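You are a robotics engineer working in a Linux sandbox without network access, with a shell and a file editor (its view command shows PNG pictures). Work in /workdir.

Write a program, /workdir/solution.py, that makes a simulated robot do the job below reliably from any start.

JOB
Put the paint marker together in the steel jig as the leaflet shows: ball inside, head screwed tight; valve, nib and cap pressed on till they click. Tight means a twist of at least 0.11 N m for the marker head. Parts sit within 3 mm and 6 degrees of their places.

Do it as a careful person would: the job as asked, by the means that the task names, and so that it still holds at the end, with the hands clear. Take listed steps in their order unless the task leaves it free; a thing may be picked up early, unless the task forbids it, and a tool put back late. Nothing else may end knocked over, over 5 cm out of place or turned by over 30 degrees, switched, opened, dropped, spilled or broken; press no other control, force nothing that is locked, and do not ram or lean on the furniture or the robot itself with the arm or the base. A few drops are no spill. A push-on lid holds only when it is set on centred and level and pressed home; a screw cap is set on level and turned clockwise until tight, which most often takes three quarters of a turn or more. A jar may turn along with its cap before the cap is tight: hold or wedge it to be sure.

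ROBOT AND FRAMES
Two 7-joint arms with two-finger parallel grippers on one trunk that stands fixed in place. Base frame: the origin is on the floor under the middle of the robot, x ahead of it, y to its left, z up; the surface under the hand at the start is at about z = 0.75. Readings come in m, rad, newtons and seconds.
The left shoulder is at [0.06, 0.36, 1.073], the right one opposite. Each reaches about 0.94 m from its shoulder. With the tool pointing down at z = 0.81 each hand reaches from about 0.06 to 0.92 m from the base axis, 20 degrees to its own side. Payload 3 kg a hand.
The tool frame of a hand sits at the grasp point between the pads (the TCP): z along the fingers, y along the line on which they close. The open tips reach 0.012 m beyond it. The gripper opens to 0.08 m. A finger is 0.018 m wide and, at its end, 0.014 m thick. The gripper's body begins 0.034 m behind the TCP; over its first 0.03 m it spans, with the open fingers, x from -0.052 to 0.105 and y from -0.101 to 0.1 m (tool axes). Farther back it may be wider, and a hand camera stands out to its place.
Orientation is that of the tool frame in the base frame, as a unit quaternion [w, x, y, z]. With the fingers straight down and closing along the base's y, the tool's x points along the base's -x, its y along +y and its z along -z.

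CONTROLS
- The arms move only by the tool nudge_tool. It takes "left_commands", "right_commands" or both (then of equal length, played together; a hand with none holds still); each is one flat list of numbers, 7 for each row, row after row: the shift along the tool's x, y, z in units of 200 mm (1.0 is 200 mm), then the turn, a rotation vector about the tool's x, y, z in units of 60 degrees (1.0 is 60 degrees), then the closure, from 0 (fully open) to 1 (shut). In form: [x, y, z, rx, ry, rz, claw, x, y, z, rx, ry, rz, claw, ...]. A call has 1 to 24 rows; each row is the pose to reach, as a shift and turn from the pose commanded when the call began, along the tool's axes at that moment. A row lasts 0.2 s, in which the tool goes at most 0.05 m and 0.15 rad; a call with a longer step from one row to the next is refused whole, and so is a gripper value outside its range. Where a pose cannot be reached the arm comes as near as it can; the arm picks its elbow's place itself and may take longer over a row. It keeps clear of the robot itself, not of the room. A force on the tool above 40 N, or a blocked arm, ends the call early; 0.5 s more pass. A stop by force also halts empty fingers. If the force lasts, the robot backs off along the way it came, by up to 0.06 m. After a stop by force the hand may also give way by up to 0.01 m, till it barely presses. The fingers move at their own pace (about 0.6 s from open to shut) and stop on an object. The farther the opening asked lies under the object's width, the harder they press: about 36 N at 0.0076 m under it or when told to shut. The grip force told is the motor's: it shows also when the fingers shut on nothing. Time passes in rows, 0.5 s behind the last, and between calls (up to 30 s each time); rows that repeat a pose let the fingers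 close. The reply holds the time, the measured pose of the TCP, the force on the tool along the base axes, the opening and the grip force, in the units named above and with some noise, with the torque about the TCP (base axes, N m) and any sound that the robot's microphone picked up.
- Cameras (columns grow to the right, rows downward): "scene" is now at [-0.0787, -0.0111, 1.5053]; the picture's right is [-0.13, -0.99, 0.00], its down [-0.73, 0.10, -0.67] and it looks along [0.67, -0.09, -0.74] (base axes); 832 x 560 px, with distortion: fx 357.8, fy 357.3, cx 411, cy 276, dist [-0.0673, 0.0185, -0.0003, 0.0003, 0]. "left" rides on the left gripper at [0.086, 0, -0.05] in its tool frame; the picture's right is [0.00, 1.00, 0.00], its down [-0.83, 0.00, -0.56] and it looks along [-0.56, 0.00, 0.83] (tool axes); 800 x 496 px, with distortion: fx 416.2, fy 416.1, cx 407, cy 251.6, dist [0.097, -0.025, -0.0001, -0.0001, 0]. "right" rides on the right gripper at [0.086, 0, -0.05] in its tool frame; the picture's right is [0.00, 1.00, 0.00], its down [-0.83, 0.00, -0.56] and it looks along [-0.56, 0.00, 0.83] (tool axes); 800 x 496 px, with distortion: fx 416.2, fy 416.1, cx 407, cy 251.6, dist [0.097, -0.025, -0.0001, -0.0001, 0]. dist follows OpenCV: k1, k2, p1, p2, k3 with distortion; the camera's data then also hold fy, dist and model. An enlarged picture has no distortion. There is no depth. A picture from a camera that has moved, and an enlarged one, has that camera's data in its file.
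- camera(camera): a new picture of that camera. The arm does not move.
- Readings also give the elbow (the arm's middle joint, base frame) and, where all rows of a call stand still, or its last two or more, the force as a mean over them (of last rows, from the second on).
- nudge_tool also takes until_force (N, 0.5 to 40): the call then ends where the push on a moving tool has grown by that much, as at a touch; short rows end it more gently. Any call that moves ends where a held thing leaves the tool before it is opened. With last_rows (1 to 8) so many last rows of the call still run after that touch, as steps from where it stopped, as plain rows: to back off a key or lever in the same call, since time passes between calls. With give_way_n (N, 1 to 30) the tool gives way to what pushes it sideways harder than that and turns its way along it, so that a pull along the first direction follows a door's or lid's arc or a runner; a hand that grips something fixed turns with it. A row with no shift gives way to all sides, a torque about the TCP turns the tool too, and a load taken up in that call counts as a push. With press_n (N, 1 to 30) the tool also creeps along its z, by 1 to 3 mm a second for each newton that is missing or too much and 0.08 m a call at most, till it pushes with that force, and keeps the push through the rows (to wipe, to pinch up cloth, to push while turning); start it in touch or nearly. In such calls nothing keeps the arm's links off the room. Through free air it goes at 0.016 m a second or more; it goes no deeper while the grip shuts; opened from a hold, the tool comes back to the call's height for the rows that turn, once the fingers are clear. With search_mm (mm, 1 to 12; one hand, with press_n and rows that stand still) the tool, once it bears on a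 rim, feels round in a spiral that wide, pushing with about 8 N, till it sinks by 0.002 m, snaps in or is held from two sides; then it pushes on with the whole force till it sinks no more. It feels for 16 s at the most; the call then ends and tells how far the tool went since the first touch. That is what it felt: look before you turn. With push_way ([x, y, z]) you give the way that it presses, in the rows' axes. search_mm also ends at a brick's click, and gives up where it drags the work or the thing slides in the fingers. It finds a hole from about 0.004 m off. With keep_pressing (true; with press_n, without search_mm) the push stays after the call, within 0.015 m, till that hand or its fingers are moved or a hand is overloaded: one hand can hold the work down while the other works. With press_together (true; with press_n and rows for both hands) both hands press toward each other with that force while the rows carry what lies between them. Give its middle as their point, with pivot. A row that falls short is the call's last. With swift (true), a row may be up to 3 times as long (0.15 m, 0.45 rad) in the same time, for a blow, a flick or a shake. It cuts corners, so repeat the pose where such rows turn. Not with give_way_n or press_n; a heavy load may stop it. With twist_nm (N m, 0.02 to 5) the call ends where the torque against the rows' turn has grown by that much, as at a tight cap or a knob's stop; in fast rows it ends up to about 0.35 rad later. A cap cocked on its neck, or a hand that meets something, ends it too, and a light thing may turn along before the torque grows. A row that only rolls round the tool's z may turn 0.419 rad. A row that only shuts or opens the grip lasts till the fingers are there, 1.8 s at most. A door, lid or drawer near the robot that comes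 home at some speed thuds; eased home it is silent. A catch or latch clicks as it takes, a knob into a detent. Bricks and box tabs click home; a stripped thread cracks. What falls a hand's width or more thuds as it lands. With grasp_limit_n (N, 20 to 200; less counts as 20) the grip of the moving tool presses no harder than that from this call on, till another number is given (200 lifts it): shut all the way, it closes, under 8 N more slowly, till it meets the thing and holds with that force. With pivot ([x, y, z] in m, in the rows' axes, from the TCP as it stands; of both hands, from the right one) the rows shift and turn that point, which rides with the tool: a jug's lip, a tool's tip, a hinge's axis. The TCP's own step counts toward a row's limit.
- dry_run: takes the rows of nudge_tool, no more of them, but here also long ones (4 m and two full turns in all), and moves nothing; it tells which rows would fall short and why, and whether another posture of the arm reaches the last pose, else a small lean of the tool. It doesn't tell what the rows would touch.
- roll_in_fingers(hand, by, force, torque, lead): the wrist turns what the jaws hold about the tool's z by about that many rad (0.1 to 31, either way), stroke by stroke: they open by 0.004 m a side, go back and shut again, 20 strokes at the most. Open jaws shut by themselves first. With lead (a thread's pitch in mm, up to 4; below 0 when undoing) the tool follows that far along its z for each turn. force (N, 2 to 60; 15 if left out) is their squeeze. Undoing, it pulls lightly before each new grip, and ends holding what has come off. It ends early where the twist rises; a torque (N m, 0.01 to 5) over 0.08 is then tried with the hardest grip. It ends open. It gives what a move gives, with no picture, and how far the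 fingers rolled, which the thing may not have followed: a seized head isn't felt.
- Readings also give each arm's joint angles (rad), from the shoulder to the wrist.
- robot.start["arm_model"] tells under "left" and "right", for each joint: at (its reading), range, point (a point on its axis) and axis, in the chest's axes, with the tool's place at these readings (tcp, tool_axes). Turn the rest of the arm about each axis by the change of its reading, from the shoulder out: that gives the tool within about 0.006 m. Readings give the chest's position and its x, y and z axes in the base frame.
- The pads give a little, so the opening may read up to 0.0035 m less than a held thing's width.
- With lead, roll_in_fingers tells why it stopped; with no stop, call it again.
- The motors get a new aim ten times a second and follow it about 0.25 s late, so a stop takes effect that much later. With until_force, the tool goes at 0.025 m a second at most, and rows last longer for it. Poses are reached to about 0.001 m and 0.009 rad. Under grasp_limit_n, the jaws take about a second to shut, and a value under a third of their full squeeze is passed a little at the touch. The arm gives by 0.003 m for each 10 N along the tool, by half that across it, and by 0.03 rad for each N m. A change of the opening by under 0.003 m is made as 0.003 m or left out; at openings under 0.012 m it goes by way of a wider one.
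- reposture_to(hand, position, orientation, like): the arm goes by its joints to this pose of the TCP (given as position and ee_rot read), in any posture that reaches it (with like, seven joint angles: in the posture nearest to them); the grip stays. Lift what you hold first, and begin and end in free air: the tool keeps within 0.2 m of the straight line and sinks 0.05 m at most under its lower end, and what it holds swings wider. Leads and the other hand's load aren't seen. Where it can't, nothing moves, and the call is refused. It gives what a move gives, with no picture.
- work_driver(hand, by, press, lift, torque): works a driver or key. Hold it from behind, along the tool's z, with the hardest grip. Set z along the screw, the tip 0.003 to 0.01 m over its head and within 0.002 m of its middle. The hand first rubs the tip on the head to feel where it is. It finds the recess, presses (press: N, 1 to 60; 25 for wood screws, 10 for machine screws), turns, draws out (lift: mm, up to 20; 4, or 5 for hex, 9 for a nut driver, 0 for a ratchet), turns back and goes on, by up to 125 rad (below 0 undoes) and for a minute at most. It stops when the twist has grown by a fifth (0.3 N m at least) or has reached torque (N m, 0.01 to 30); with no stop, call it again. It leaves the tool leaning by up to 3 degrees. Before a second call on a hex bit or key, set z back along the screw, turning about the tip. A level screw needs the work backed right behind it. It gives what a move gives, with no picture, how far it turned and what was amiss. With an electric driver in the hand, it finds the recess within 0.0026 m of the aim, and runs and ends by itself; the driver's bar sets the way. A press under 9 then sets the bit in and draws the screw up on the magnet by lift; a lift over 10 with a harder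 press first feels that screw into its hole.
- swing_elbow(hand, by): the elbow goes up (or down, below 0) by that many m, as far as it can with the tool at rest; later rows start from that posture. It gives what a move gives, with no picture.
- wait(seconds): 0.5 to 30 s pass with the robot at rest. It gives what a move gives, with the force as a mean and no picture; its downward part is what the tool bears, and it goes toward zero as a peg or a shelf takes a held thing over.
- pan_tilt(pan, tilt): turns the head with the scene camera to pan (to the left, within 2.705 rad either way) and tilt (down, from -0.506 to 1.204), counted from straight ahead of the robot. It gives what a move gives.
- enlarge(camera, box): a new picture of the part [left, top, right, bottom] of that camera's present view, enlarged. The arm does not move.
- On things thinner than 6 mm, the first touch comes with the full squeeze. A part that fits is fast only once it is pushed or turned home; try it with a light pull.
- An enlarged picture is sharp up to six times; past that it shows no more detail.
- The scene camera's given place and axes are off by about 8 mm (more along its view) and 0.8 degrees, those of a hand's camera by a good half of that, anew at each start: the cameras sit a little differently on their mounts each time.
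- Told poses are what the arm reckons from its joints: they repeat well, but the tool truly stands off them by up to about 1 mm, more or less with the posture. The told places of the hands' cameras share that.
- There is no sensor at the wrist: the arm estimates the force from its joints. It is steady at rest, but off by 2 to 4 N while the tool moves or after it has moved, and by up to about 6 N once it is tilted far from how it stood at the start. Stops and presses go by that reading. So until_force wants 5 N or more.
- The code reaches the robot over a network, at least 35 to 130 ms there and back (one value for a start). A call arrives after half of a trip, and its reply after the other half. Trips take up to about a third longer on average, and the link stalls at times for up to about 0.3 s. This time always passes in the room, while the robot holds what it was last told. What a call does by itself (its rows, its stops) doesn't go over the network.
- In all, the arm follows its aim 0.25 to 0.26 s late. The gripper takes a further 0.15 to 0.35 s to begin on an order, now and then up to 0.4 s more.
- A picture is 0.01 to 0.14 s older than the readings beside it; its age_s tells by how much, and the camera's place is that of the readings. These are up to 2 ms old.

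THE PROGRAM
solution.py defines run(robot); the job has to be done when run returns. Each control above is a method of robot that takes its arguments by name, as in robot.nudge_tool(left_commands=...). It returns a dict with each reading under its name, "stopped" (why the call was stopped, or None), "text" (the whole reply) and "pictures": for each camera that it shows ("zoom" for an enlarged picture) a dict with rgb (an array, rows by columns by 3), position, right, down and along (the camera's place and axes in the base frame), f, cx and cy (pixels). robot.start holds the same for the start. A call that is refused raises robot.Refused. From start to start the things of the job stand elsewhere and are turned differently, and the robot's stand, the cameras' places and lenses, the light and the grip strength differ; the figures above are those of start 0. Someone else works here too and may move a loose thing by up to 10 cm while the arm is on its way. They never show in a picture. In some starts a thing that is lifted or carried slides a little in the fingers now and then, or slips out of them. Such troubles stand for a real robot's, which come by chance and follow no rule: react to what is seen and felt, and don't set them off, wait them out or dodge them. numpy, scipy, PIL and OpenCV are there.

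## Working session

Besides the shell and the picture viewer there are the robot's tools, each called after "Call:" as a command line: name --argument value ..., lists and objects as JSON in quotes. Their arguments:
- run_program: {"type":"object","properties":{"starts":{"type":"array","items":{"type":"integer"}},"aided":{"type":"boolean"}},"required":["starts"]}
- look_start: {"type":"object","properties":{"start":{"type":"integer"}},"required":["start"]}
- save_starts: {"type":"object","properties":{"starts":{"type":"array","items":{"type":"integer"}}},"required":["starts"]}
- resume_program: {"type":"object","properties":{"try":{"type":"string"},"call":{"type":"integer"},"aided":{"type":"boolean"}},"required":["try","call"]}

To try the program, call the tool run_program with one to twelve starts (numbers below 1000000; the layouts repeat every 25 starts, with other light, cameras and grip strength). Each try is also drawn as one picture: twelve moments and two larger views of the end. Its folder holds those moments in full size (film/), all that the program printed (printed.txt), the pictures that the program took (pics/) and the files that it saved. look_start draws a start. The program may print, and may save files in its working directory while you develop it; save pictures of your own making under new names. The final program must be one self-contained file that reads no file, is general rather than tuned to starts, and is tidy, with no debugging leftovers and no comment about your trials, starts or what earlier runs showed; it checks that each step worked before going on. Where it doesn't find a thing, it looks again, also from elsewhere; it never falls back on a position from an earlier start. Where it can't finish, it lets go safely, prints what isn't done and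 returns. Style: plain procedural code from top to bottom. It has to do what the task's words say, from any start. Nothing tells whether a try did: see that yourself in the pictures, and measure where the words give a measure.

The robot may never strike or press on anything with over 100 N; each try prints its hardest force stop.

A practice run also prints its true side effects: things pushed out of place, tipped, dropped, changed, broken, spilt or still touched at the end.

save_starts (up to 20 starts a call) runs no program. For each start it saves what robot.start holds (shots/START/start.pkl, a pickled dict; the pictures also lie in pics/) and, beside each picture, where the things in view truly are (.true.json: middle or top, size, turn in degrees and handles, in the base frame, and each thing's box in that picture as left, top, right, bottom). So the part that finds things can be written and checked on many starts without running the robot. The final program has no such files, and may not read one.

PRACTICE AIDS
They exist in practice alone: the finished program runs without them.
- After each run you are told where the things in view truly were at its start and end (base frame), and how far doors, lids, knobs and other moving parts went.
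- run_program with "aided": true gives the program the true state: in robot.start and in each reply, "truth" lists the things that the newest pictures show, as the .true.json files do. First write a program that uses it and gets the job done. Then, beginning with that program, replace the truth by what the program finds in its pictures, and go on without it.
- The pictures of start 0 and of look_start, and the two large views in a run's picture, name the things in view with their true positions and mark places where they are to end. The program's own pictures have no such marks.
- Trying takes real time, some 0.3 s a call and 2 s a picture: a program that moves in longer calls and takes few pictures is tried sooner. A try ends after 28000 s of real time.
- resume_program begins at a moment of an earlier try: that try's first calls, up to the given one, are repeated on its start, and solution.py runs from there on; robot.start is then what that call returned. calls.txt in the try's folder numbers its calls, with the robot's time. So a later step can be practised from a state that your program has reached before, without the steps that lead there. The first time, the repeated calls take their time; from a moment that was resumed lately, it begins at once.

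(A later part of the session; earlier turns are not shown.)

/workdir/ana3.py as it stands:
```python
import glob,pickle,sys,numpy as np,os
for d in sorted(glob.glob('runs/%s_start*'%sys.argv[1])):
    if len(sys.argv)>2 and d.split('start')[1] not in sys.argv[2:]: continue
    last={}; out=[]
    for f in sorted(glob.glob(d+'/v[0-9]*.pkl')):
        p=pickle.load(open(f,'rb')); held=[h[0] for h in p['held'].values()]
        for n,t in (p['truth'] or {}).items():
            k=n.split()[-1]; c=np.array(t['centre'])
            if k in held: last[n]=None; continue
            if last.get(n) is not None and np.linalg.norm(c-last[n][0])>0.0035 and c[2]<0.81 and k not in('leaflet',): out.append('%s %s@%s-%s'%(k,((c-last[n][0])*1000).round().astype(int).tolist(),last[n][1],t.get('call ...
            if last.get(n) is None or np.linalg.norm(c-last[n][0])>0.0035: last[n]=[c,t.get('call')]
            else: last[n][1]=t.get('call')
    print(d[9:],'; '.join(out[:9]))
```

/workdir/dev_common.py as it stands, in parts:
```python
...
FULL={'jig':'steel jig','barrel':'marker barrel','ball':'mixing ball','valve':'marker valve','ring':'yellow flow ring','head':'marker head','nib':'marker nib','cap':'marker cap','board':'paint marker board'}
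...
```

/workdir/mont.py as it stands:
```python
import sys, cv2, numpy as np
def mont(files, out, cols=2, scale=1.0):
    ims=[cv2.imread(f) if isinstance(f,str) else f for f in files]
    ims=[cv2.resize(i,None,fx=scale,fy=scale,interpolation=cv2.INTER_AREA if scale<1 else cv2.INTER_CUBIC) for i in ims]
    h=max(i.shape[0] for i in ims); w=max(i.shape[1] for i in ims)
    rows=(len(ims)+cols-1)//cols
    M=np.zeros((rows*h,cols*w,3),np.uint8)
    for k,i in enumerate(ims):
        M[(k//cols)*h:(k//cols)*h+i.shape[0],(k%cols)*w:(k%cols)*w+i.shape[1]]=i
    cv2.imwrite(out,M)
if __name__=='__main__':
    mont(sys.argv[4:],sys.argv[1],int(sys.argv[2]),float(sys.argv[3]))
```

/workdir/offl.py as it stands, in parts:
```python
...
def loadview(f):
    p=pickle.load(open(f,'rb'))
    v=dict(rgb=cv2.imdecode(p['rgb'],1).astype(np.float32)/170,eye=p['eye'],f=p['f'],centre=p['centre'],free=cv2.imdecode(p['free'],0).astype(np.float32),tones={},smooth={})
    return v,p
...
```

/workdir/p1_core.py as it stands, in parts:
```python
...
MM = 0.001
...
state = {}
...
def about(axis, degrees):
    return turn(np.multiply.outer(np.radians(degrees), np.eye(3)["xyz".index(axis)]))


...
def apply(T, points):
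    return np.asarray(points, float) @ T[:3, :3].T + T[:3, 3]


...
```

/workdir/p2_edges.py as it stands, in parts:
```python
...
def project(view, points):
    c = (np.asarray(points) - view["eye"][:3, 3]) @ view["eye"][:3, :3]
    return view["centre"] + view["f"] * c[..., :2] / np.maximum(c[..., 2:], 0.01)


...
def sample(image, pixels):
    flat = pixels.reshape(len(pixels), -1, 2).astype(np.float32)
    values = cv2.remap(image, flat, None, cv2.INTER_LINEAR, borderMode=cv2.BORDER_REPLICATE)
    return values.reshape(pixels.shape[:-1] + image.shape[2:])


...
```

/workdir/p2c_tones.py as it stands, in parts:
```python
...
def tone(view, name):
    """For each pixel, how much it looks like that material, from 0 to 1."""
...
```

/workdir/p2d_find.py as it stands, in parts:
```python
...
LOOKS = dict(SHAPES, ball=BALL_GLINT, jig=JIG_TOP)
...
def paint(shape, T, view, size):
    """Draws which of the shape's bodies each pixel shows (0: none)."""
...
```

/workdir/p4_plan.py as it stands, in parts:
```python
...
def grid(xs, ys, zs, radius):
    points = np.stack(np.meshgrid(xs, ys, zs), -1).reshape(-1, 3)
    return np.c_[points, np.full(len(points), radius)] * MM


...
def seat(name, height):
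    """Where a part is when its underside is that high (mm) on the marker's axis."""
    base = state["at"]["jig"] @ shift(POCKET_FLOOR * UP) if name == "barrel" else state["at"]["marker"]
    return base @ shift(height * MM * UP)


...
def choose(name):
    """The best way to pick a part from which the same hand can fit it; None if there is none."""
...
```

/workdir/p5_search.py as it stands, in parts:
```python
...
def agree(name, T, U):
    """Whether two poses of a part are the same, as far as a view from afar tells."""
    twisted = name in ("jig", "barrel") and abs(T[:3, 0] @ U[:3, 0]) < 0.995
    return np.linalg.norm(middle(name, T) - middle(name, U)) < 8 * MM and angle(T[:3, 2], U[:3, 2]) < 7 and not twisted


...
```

View /workdir/tmp/m.png

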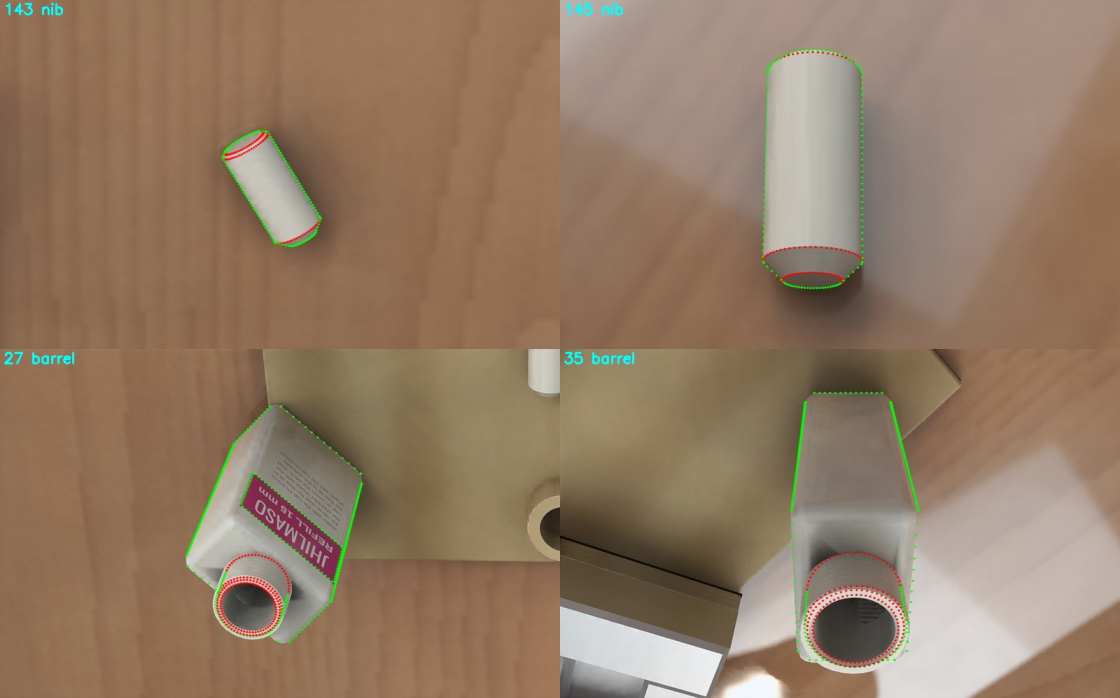

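```bash
cd /workdir && grep -n -A16 "^ball choose" runs/029_start213/printed.txt | cut -c1-220 | head -42; grep -n -A10 "^ring choose" runs/029_start213/printed.txt | cut -c1-220 | head -14;  grep -n -B9 -A3 "NOT TAKEN" runs/029_start221/printed.txt | cut -c1-220; ls runs/029_start213/*ball.jpg
```

```text
81:ball choose left (1, 0, 0, 0) 1.78
82-   board moved [-0.32  1.82]
83-   seen ball 2 sup 0.40 col 0.87 [540.12 -23.81 774.97] ax [0. 0. 1.] err [-5.88  1.19 10.97] tilt 0/0 gap 10.5
84-   then (1, 0, 0, 0) 0.67
85-   gripped l [539.5 -23.5 782.4] F [ 0.3  1.  -1.5] w 0.0
86-   goal [540.12 -23.81 781.97] span 13.0
87-   NOT TAKEN l [539.5 -23.5 782.4] F [ 0.3  1.  -1.5] w 0.0
88-   seen jig 1 sup 0.52 col 0.91 [639.83  -7.34 776.91] ax [0. 0. 1.] err [2.83 1.66 0.91] tilt 0/0 gap -4.6
89-   seen head 1 sup 0.51 col 0.67 [631.27 251.09 772.69] ax [-0. -0.  1.] err [2.27 1.09 0.69] tilt 0/0 gap 3.1
90-   seen cap 1 sup 0.74 col 0.95 [503.14 108.75 772.54] ax [ 0.95 -0.31  0.01] err [ 3.14  0.75 -0.46] tilt 89/90 gap -2.3
91-   seen valve 1 sup 0.67 col 0.89 [780.73  90.12 771.72] ax [0.06 0.11 0.99] err [ 3.73  2.12 -0.28] tilt 6/7 gap -2.2
92-   seen ring 1 sup 0.95 col 0.72 [508.65  52.77 762.23] ax [-0.01  0.01  1.  ] err [3.65 0.77 0.23] tilt 0/0 gap -2.5
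93-   seen nib 1 sup 0.88 col 0.96 [683.76  83.47 765.56] ax [-0.06  1.   -0.  ] err [3.76 1.47 0.56] tilt 90/90 gap -0.0
94-   seen ball 1 sup 0.68 col 0.91 [550.   -23.76 764.5 ] ax [0. 0. 1.] err [4.   1.24 0.5 ] tilt 0/3 gap -1.9
95:ball choose left (1, 0, 0, 0) 1.78
96-   board moved [-0.05 -0.14]
97-   seen ball 2 sup 0.39 col 0.87 [540.07 -23.56 774.83] ax [0. 0. 1.] err [-5.93  1.44 10.83] tilt 0/3 gap 10.3
98-   then (1, 0, 0, 0) 0.67
99-   gripped l [540.8 -24.5 782.4] F [-1.1  0.7  0.8] w 0.0
100-   goal [540.07 -23.56 781.83] span 13.0
101-   NOT TAKEN l [540.8 -24.5 782.4] F [-1.1  0.7  0.8] w 0.0
102-   seen jig 1 sup 0.52 col 0.91 [639.81  -7.16 776.92] ax [-0. -0.  1.] err [2.81 1.84 0.92] tilt 0/0 gap -4.6
103-   seen head 1 sup 0.50 col 0.68 [631.2  251.21 772.7 ] ax [-0. -0.  1.] err [2.2  1.21 0.7 ] tilt 0/0 gap 3.2
104-   seen cap 1 sup 0.75 col 0.95 [503.11 108.81 772.53] ax [ 0.95 -0.31  0.01] err [ 3.11  0.81 -0.47] tilt 89/90 gap -2.2
105-   seen valve 1 sup 0.67 col 0.88 [780.65  90.4  771.71] ax [0.05 0.11 0.99] err [ 3.65  2.4  -0.29] tilt 6/7 gap -2.1
106-   seen ring 1 sup 0.95 col 0.72 [508.61  52.86 762.21] ax [-0.01  0.01  1.  ] err [3.61 0.86 0.21] tilt 0/0 gap -2.0
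107-   seen nib 1 sup 0.85 col 0.96 [683.68  83.63 765.59] ax [-0.06  1.   -0.01] err [3.68 1.63 0.59] tilt 90/90 gap -0.0
108-   seen ball 1 sup 0.66 col 0.90 [550.9  -34.74 764.5 ] ax [0. 0. 1.] err [3.9  1.26 0.5 ] tilt 0/95 gap -2.1
109:ball choose left (1, 0, 0, 0) 1.78
110-   board moved [ 0.   -0.26]
111-   seen ball 2 sup 0.54 col 0.89 [547.39 -34.56 764.5 ] ax [0. 0. 1.] err [0.39 1.44 0.5 ] tilt 0/95 gap 0.2
112-   then (1, 0, 0, 0) 0.98
113-   gripped l [548.  -35.  770.3] F [-2.3  2.6  0.1] w 11.5
114-   goal [547.39 -34.56 771.5 ] span 13.0
115-      carried [-0.14  0.01  0.16 -0.   -0.1   0.    0.06] 1.1
116-   watched False
117-      base left 0.32 [-0.65  0.2   0.48]
118-      base left 0.37 [ 0.58 -0.06 -0.46]
119-         0.0 0.2 104.1  F 0 0 0.0
120-         -0.0 0.1 102.3  F 0 -0 0.6
121-         0.3 0.1 100.2  F -1 -1 0.5
122-      #264 nudge_tool ['heard: thud']
169:ring choose left (1, 0, 0, 0) 1.67
170-   board moved [-0.09  0.22]
171-   seen ring 2 sup 0.90 col 0.86 [505.1   52.56 762.24] ax [-0.01  0.01  1.  ] err [0.1  0.56 0.24] tilt 1/0 gap -2.2
172-   seen cap 1 sup 0.69 col 0.98 [499.85 107.94 772.36] ax [ 0.95 -0.31 -0.  ] err [-0.15 -0.06 -0.64] tilt 90/90 gap -1.9
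173-   then (1, 0, 0, 0) 0.89
174-      #371 nudge_tool ["stopped in row 10 (left hand): the force on the tool changed by as much as was asked; the commanded pose now lies on the row's line, as far along as the tool got"]
175-   NOT TAKEN l [504.3  52.6 799.1] F [-0.6 -0.3  0. ] w 30.6
176-   seen jig 1 sup 0.52 col 0.91 [640.73  -7.13 776.87] ax [0. 0. 1.] err [3.73 1.87 0.87] tilt 0/0 gap -4.4
177-   seen head 1 sup 0.51 col 0.67 [632.12 251.41 772.7 ] ax [0. 0. 1.] err [3.12 1.41 0.7 ] tilt 0/0 gap 3.2
178-   seen cap 1 sup 0.25 col 0.53 [516.11  96.62 773.68] ax [-0.53  0.84  0.11] err [-2.89 11.62  1.68] tilt 83/90 gap -9.0
179-   seen ring 1 sup 0.93 col 0.72 [509.5   53.02 762.25] ax [-0.01  0.01  1.  ] err [4.5  1.02 0.25] tilt 1/0 gap -2.8
--
182:ring choose left (1, 0, 0, 0) 1.71
183-   board moved [1.63 2.64]
250-   seen jig 1 sup 0.74 col 0.90 [ 615.93 -118.21  776.51] ax [ 0. -0.  1.] err [-0.07  0.79  0.51] tilt 0/0 gap -2.1
251-   seen cap 1 sup 0.75 col 0.96 [609.24  32.08 772.  ] ax [-0.08  1.   -0.02] err [ 0.24  1.08 -0.  ] tilt 90/91 gap -4.0
252-   seen nib 1 sup 0.89 col 0.97 [550.59 148.58 757.52] ax [0.87 0.5  0.  ] err [0.59 0.58 0.52] tilt 89/90 gap -0.6
253-nib choose left (17.5, -40, -5, 0) 2.51
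254-   board moved [-0.16  1.53]
255-   seen nib 2 sup 0.46 col 0.61 [550.18 148.67 758.04] ax [ 0.87  0.49 -0.04] err [0.18 0.67 1.04] tilt 92/90 gap -2.4
256-   then (17.5, -40, -7.5, 0) 1.84
257-   gripped l [564.  156.8 767.2] F [ 0.2  0.1 -0.5] w 0.0
258-   goal [563.88 156.39 767.37] span 15.0
259:   NOT TAKEN l [564.  156.8 767.2] F [ 0.2  0.1 -0.5] w 0.0
260-   seen jig 1 sup 0.77 col 0.91 [ 616.12 -119.05  776.59] ax [-0.  0.  1.] err [ 0.12 -0.05  0.59] tilt 0/0 gap -1.6
261-   seen cap 1 sup 0.71 col 0.96 [608.94  31.29 771.92] ax [-0.08  1.   -0.02] err [-0.06  0.29 -0.08] tilt 91/91 gap -2.9
262-   seen nib 1 sup 0.00 col 0.00 [550.11 148.75 758.01] ax [ 0.87  0.49 -0.04] err [-68.89   2.75   0.01] tilt 92/90 gap 0.0
runs/029_start213/d012_ball.jpg
runs/029_start213/d025_ball.jpg
runs/029_start213/d033_ball.jpg
runs/029_start213/d051_ball.jpg
runs/029_start213/d053_ball.jpg
runs/029_start213/d060_ball.jpg
runs/029_start213/d062_ball.jpg
runs/029_start213/d069_ball.jpg
runs/029_start213/d071_ball.jpg
```

```bash
cd /workdir && ls runs/029_start213/*ring.jpg | tr '\n' ' '; python3 mont.py tmp/m.png 2 0.7 runs/029_start213/d053_ball.jpg runs/029_start213/d071_ball.jpg $(ls runs/029_start213/*board.jpg | sed -n 7,8p); python3 ana3.py 2>&1 | head -5; sed -n 175,195p runs/029_start213/printed.txt | cut -c1-200
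```

```text
runs/029_start213/d010_ring.jpg runs/029_start213/d023_ring.jpg runs/029_start213/d031_ring.jpg runs/029_start213/d049_ring.jpg runs/029_start213/d058_ring.jpg runs/029_start213/d067_ring.jpg runs/029_start213/d079_ring.jpg runs/029_start213/d095_ring.jpg runs/029_start213/d098_ring.jpg runs/029_start213/d103_ring.jpg runs/029_start213/d111_ring.jpg Traceback (most recent call last):
  File "/workdir/ana3.py", line 2, in <module>
    for d in sorted(glob.glob('runs/%s_start*'%sys.argv[1])):
                                               ~~~~~~~~^^^
IndexError: list index out of range
   NOT TAKEN l [504.3  52.6 799.1] F [-0.6 -0.3  0. ] w 30.6
   seen jig 1 sup 0.52 col 0.91 [640.73  -7.13 776.87] ax [0. 0. 1.] err [3.73 1.87 0.87] tilt 0/0 gap -4.4
   seen head 1 sup 0.51 col 0.67 [632.12 251.41 772.7 ] ax [0. 0. 1.] err [3.12 1.41 0.7 ] tilt 0/0 gap 3.2
   seen cap 1 sup 0.25 col 0.53 [516.11  96.62 773.68] ax [-0.53  0.84  0.11] err [-2.89 11.62  1.68] tilt 83/90 gap -9.0
   seen ring 1 sup 0.93 col 0.72 [509.5   53.02 762.25] ax [-0.01  0.01  1.  ] err [4.5  1.02 0.25] tilt 1/0 gap -2.8
   seen nib 1 sup 0.78 col 0.96 [684.69  83.72 765.6 ] ax [-0.06  1.   -0.01] err [4.69 1.72 0.6 ] tilt 90/90 gap -0.0
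   seen cap 1 sup 0.67 col 0.96 [522.86  85.95 772.5 ] ax [ 0.53 -0.85  0.01] err [3.86 0.95 0.5 ] tilt 89/90 gap -2.6
ring choose left (1, 0, 0, 0) 1.71
   board moved [1.63 2.64]
   seen ring 2 sup 0.80 col 0.77 [504.59  52.32 762.21] ax [0.02 0.03 1.  ] err [-0.41  0.32  0.21] tilt 1/0 gap -2.5
   seen cap 1 sup 0.69 col 0.93 [518.14  85.3  772.37] ax [ 0.52 -0.85 -0.  ] err [-0.86  0.3   0.37] tilt 90/90 gap -1.3
   then (1, 0, 0, 0) 0.92
   gripped l [503.9  52.3 771.4] F [-1.1 -0.2  0.5] w 19.8
   goal [504.75  52.56 771.66] span 21.0
      carried [-0.12  0.01  0.13 -0.   -0.06  0.    0.04] 0.9
      carried [-0.16  0.01  0.19  0.   -0.12 -0.    0.07] 0.4
   watched True
      base left 0.57 [-1.72  2.88  0.34]
      base right 0.54 [ 0.05 -1.7   1.94]
      held 2 0.70 [-0.16  0.19 -0.69] 1.3 relerr [-0.66  0.39 -1.36]
      base left 0.56 [-0.43 -0.15  0.35]
```

View /workdir/tmp/m.png

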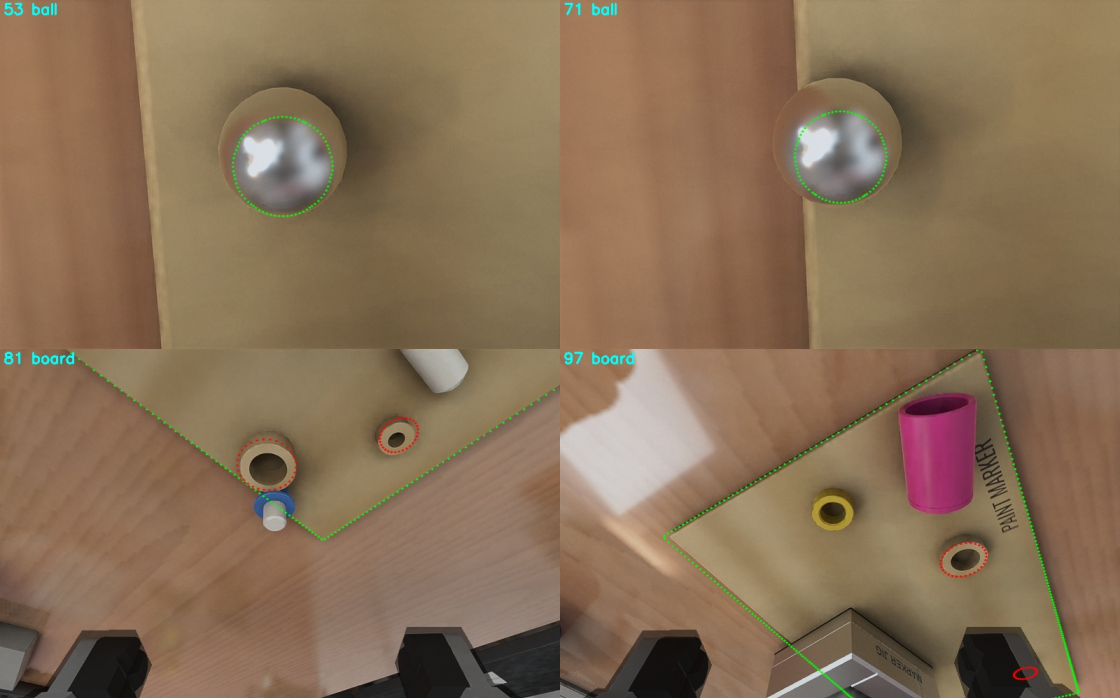

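```bash
cd /workdir && grep -n -A3 "^valve choose" runs/029_start212/printed.txt | grep -v "board moved\|^--" | cut -c1-170 | head -24; sed -n '/^barrel choose/,/set down/p' runs/029_start217/printed.txt | head -64 | cut -c1-150 | awk '!/ F -?[0-9]+ -?[0-9]+ /|| NR%3==0'; ls runs/029_start217/*.jpg | sed -n 14,26p | tr '\n' ' '
```

```text
85:valve choose right (14.8, -15, -5, 0) 2.21
87-   seen valve 2 sup 0.71 col 0.78 [763.13 -81.66 771.11] ax [ 0. -0.  1.] err [ 1.13 -1.66 -1.89] tilt 0/0 gap 1.3
88:valve choose right (14.8, -15, -2.5, 0) 2.04
90-   seen valve 2 sup 0.68 col 0.77 [760.14 -77.46 771.13] ax [ 0. -0.  1.] err [-1.86  2.54 -1.87] tilt 0/0 gap 1.3
91:valve choose right (14.8, -15, -2.5, 0) 2.00
93-   seen valve 2 sup 0.63 col 0.75 [763.01 -81.68 771.07] ax [-0.  0.  1.] err [ 1.01 -1.68 -1.93] tilt 0/0 gap 1.7
94:valve choose right (14.8, -15, -2.5, 0) 2.05
96-   seen valve 2 sup 0.59 col 0.77 [760.13 -77.49 771.04] ax [-0.  0.  1.] err [-1.87  2.51 -1.96] tilt 0/0 gap 1.4
97-   seen jig 1 sup 0.66 col 0.87 [ 623.01 -183.28  776.77] ax [-0. -0.  1.] err [-0.99  0.72  0.77] tilt 0/0 gap -2.5
103:valve choose right (14.8, -15, -2.5, 0) 2.02
105-   seen valve 2 sup 0.69 col 0.78 [762.87 -81.39 771.15] ax [ 0. -0.  1.] err [ 0.87 -1.39 -1.85] tilt 0/0 gap 2.2
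106:valve choose right (14.8, -15, -2.5, 0) 2.04
108-   seen valve 2 sup 0.65 col 0.77 [759.9  -77.68 771.14] ax [ 0. -0.  1.] err [-2.1   2.32 -1.86] tilt 0/0 gap 2.1
109:valve choose right (14.8, -15, -2.5, 0) 2.01
111-   seen valve 2 sup 0.71 col 0.78 [762.89 -81.68 771.09] ax [ 0. -0.  1.] err [ 0.89 -1.68 -1.91] tilt 0/0 gap 0.8
112:valve choose right (14.8, -15, -2.5, 0) 2.04
114-   seen valve 2 sup 0.59 col 0.76 [761.16 -79.73 773.6 ] ax [0. 0. 1.] err [-0.84  0.27  0.6 ] tilt 0/0 gap 2.6
115-   then (14.8, -15, -2.5, 0) 1.07
barrel choose right (58, 0, 0, 0) 1.31
   board moved [-0.59 -0.49]
   seen barrel 2 sup 0.42 col 0.85 [ 792.24 -170.56  807.68] ax [ 0. -0.  1.] err [-1.76  0.44  0.68] tilt 0/0 gap -2.4
   then (58, 0, 0, 0) 0.51
   gripped r [ 792.6 -170.5  828.5] F [1.2 0.1 0.9] w 27.6
   goal [ 792.24 -170.56  828.68] span 28.0
      carried [ 0.    0.    0.   -0.   -0.01  0.01  0.  ] 0.6
      carried [-0.01 -0.    0.01  0.01 -0.01 -0.    0.  ] 1.2
   watched True
      base right 0.57 [ 1.3  -0.15 -2.5 ]
      base left 0.61 [-0.02 -1.52  0.47]
      held 2 0.36 [-0.15  1.34  0.43] 0.9 relerr [-0.46  0.42 31.55]
      base right 0.60 [0.21 0.16 0.  ]
      base left 0.69 [ 0.11 -0.85  0.44]
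      held 2 0.28 [ 0.79 -0.54  0.57] 0.9 relerr [-0.01  0.76 32.81]
      #97 nudge_tool ["stopped in row 3 (right hand): the force on the tool changed by as much as was asked; the commanded pose now lies on the row's 
         0.4 -0.5 32.2  F -1 -0 2.8
   JAM
      base right 0.62 [ 0.67 -0.29  0.04]
      base left 0.69 [ 0.1  -0.71  0.55]
      held 2 0.27 [-0.54 -0.17  0.56] 0.3 relerr [ 0.12  0.35 33.23]
      base right 0.62 [ 0.24 -0.02  0.06]
      base left 0.68 [-0.1 -0.7  0.4]
      held 2 0.29 [ 0.05 -0.15  0.15] 0.5 relerr [-0.46  0.23 33.12]
      #112 nudge_tool ["stopped in row 3 (right hand): the force on the tool changed by as much as was asked; the commanded pose now lies on the row's
         0.8 0.3 32.5  F -1 1 3.6
      #119 nudge_tool ['the right tool went since the first touch: [-0.0003, 0.0005, -0.0004]']
         0.2 -0.7 32.0  F -1 -0 6.8
   JAM
      base right 0.63 [ 1.2  -0.02  0.05]
      base left 0.68 [-0.03 -0.63  0.39]
      held 2 0.30 [1.32 1.55 0.57] 1.0 relerr [-0.73  0.42 33.15]
      base right 0.63 [ 0.21 -0.15 -0.02]
      base left 0.68 [-0.07 -0.62  0.33]
      held 2 0.31 [-0.34  0.1   0.26] 0.3 relerr [-0.58 -0.3  33.24]
      #134 nudge_tool ["stopped in row 3 (right hand): the force on the tool changed by as much as was asked; the commanded pose now lies on the row's
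         1.2 -0.1 33.0  F -1 -0 6.9
      #141 nudge_tool ['the right tool went since the first touch: [-0.0002, 0.0003, 0.0]']
         -0.4 -0.2 33.0  F 0 0 0.0
         0.4 -0.5 32.8  F -3 -0 10.8
   JAM
   set down barrel [ 576.68 -259.75  799.5 ] [-0. -0.  1.]
barrel choose right (58, 0, 0, 90) 1.31
   board moved [-0.8  -0.62]
   seen barrel 2 sup 0.47 col 0.78 [ 576.2  -258.12  799.25] ax [ 0. -0.  1.] err [-0.8   0.88  0.25] tilt 0/0 gap -2.9
barrel choose right (58, 0, 0, 90) 1.31
   board moved [-0.02 -1.92]
   seen barrel 2 sup 0.40 col 0.88 [ 576.76 -258.7   799.55] ax [-0.  0.  1.] err [-0.24  0.3   0.55] tilt 0/0 gap -1.5
   then (58, 0, 0, 90) 0.51
   gripped r [ 576.7 -259.3  820.2] F [-0.1  1.2  1.2] w 45.6
runs/029_start217/d014_jig.jpg runs/029_start217/d015_jig.jpg runs/029_start217/d016_barrel.jpg runs/029_start217/d017_head.jpg runs/029_start217/d018_cap.jpg runs/029_start217/d019_valve.jpg runs/029_start217/d020_ring.jpg runs/029_start217/d021_nib.jpg runs/029_start217/d022_ball.jpg runs/029_start217/d023_board.jpg runs/029_start217/d024_barrel.jpg runs/029_start217/d025_barrel_right.jpg runs/029_start217/d026_barrel_left.jpg 
```

```bash
cd /workdir && ls runs/029_start217/*.jpg | sed -n 25,33p | tr '\n' ' '; ls runs/029_start212/*valve.jpg | tr '\n' ' '; python3 mont.py tmp/m.png 2 0.7 runs/029_start217/d031_*.jpg runs/029_start217/d032_*.jpg $(ls runs/029_start212/*valve.jpg | sed -n 5,6p)
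```

```text
runs/029_start217/d025_barrel_right.jpg runs/029_start217/d026_barrel_left.jpg runs/029_start217/d027_barrel_held.jpg runs/029_start217/d028_barrel_held.jpg runs/029_start217/d029_barrel_right.jpg runs/029_start217/d030_barrel_left.jpg runs/029_start217/d031_barrel_held.jpg runs/029_start217/d032_barrel_held.jpg runs/029_start217/d033_barrel_right.jpg runs/029_start212/d009_valve.jpg runs/029_start212/d019_valve.jpg runs/029_start212/d025_valve.jpg runs/029_start212/d038_valve.jpg runs/029_start212/d051_valve.jpg runs/029_start212/d055_valve.jpg runs/029_start212/d057_valve.jpg runs/029_start212/d059_valve.jpg runs/029_start212/d061_valve.jpg runs/029_start212/d065_valve.jpg runs/029_start212/d069_valve.jpg runs/029_start212/d071_valve.jpg runs/029_start212/d073_valve.jpg runs/029_start212/d075_valve.jpg 
```

View /workdir/tmp/m.png

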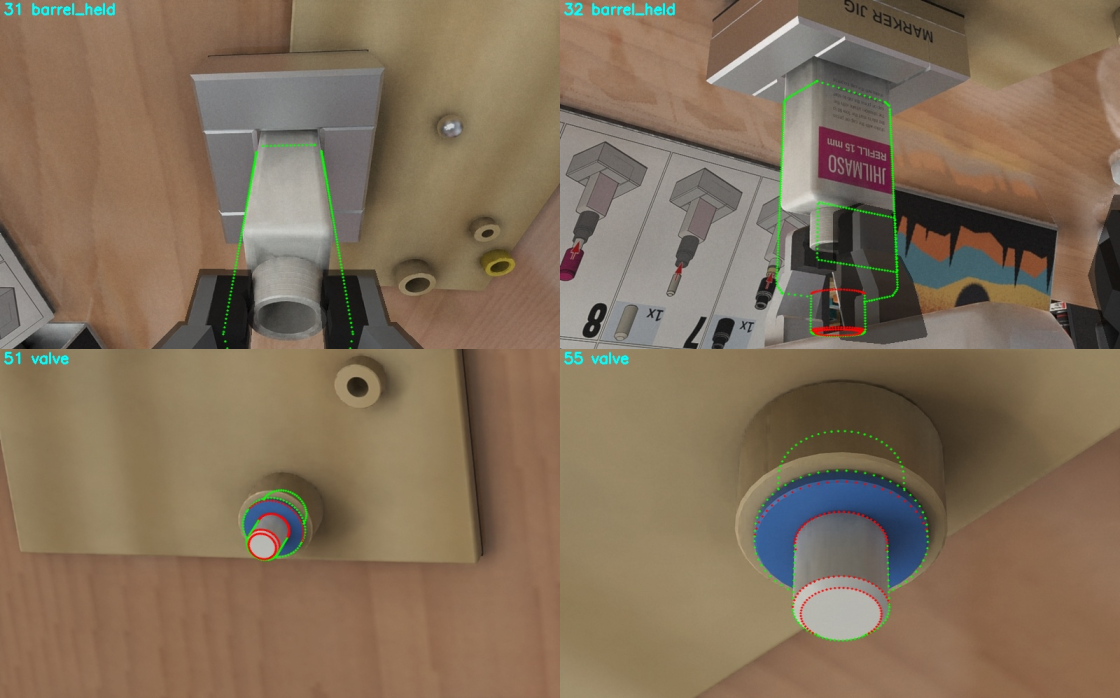

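```bash
cd /workdir && grep -h "NOTE neck" runs/02[4-9]_*/printed.txt | awk '{print $3}' | sort -n | tr '\n' ' '; echo; python3 mont.py tmp/m.png 3 0.5 runs/029_start221/*neck.jpg runs/029_start220/*neck.jpg runs/029_start214/*neck.jpg
cat > t35.py <<'EOF'
exec(open('offl.py').read())
import re,sys
def parts(name,T,view):
    canvas = paint(LOOKS[name], T, view, view["free"].shape)
    inside=(canvas > 0) & (view["free"] > 0.5)
    if inside.sum()<50: return 0
    maps = np.array([tone(view, body["tone"]) for body in LOOKS[name]])
    return np.choose(canvas[inside] - 1, maps[:, inside]).mean()
rows=[]
for d in sorted(glob.glob('runs/02[89]_start*')):
    L=[l for l in open(d+'/printed.txt') if l.strip().startswith('seen ')]
    F=[f for f in sorted(glob.glob(d+'/v*.pkl')) if f.split('_',2)[2][:-4] in FULL and not f.endswith('board.pkl')]
    if len(L)!=len(F): print('mismatch',d,len(L),len(F)); continue
    for l,f in zip(L,F):
        m=re.match(r'\s+seen (\w+) (\d) sup ([\d.]+) col (-?[\d.]+).*err \[(.*?)\] tilt (\d+)/(\d+)',l)
        if not m or float(m[4])>=0.62 and float(m[3])>=0.25: continue
        v,p=loadview(f); n=m[1]; T=p['poses'][0]
        ex=n in p['at'] and agree(n,T,p['at'][n])
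        e=np.abs([float(x) for x in m[5].split()]).max()
        rows.append((n,m[2],float(m[3]),float(m[4]),round(float(parts(n,T,v)),2),ex,round(e,1),d[-3:]))
seen=set()
for r in sorted(rows,key=lambda r:(r[6]>8,r[2])):
    k=(r[0],r[1],r[5],r[6]>8,r[7])
    if k not in seen and r[2]>0.1: seen.add(k); print(*r)
EOF
python3 t35.py
```

```text
-0.10 -0.07 -0.07 -0.06 -0.05 -0.04 -0.04 -0.03 -0.03 -0.01 -0.00 0.45 0.84 0.86 0.94 0.94 0.98 0.99 1.07 1.08 1.08 1.10 1.10 1.13 1.15 1.19 1.23 1.26 1.26 1.27 1.28 1.28 1.33 1.34 1.35 1.38 1.39 1.40 1.41 1.42 1.45 1.45 1.47 1.52 Traceback (most recent call last):
  File "/workdir/t35.py", line 12, in <module>
    F=[f for f in sorted(glob.glob(d+'/v*.pkl')) if f.split('_',2)[2][:-4] in FULL and not f.endswith('board.pkl')]
                                                    ~~~~~~~~~~~~~~^^^
IndexError: list index out of range
```

View /workdir/tmp/m.png

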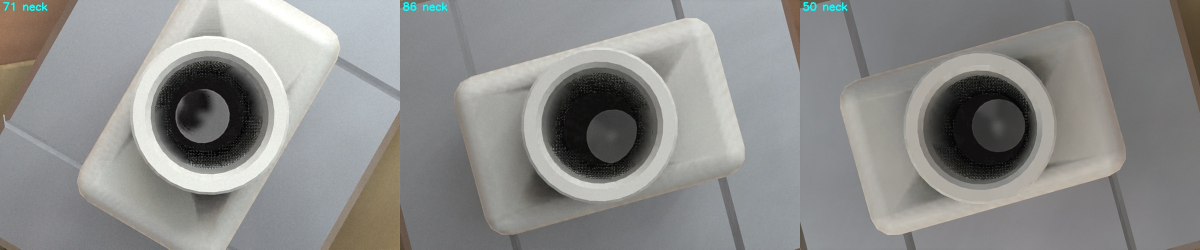

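```bash
cd /workdir && sed -i "s/f.split('_',2)\[2\]\[:-4\] in FULL/f.split('\/')[-1].split('_',1)[-1][:-4] in FULL/; s#'/v\*.pkl'#'/v[0-9]*.pkl'#" t35.py && python3 t35.py
cat > t36.py <<'EOF'
exec(open('offl.py').read())
circle = about("z", np.arange(0, 360, 15.0))[:, :, 0]
out=[]
for f in sorted(glob.glob('runs/02[4-9]_*/v*_neck.pkl')):
    view,p=loadview(f); state['at']=p['at']
    light = np.log(cv2.GaussianBlur(view["rgb"].mean(2), (0, 0), 2) + 0.016)
    centres = grid(np.arange(-6, 7), np.arange(-6, 7), [0], 0)[:, None, :3]
    inner, outer = (sample(light, project(view, apply(seat("marker", 10), centres + radius * MM * circle))) for radius in (4.8, 8))
    out.append([np.percentile(inner - outer, q, axis=1).max() for q in (25,35,45)])
out=np.array(out); print(out[np.argsort(out[:,0])][:16].T)
EOF
python3 t36.py
```

```text
barrel 1 0.25 0.42 0.62 True 1.6 200
barrel 2 0.33 0.34 0.64 True 1.0 215
nib 2 0.39 0.45 0.95 True 0.4 214
head 2 0.4 0.56 0.87 True 0.4 119
head 2 0.45 0.59 0.59 True 1.3 213
nib 2 0.46 0.61 0.95 True 1.0 221
head 2 0.51 0.59 0.6 True 0.4 104
nib 1 0.56 0.61 0.72 True 0.6 111
nib 1 0.74 0.05 0.68 True 0.9 102
barrel 1 0.24 0.68 0.74 False 11.8 217
cap 1 0.25 0.53 0.72 False 11.6 213
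[[-0.1  -0.07 -0.07 -0.06 -0.05 -0.04 -0.04 -0.03 -0.03 -0.01 -0.    0.47  0.85  0.88  0.96  0.96]
 [-0.07 -0.   -0.05 -0.03  0.02  0.02 -0.01 -0.01 -0.01  0.02  0.02  0.84  1.1   1.16  1.03  0.97]
 [-0.05  0.03  0.02 -0.01  0.03  0.12  0.02  0.02  0.04  0.03  0.03  1.42  1.15  1.17  1.14  0.99]]
```

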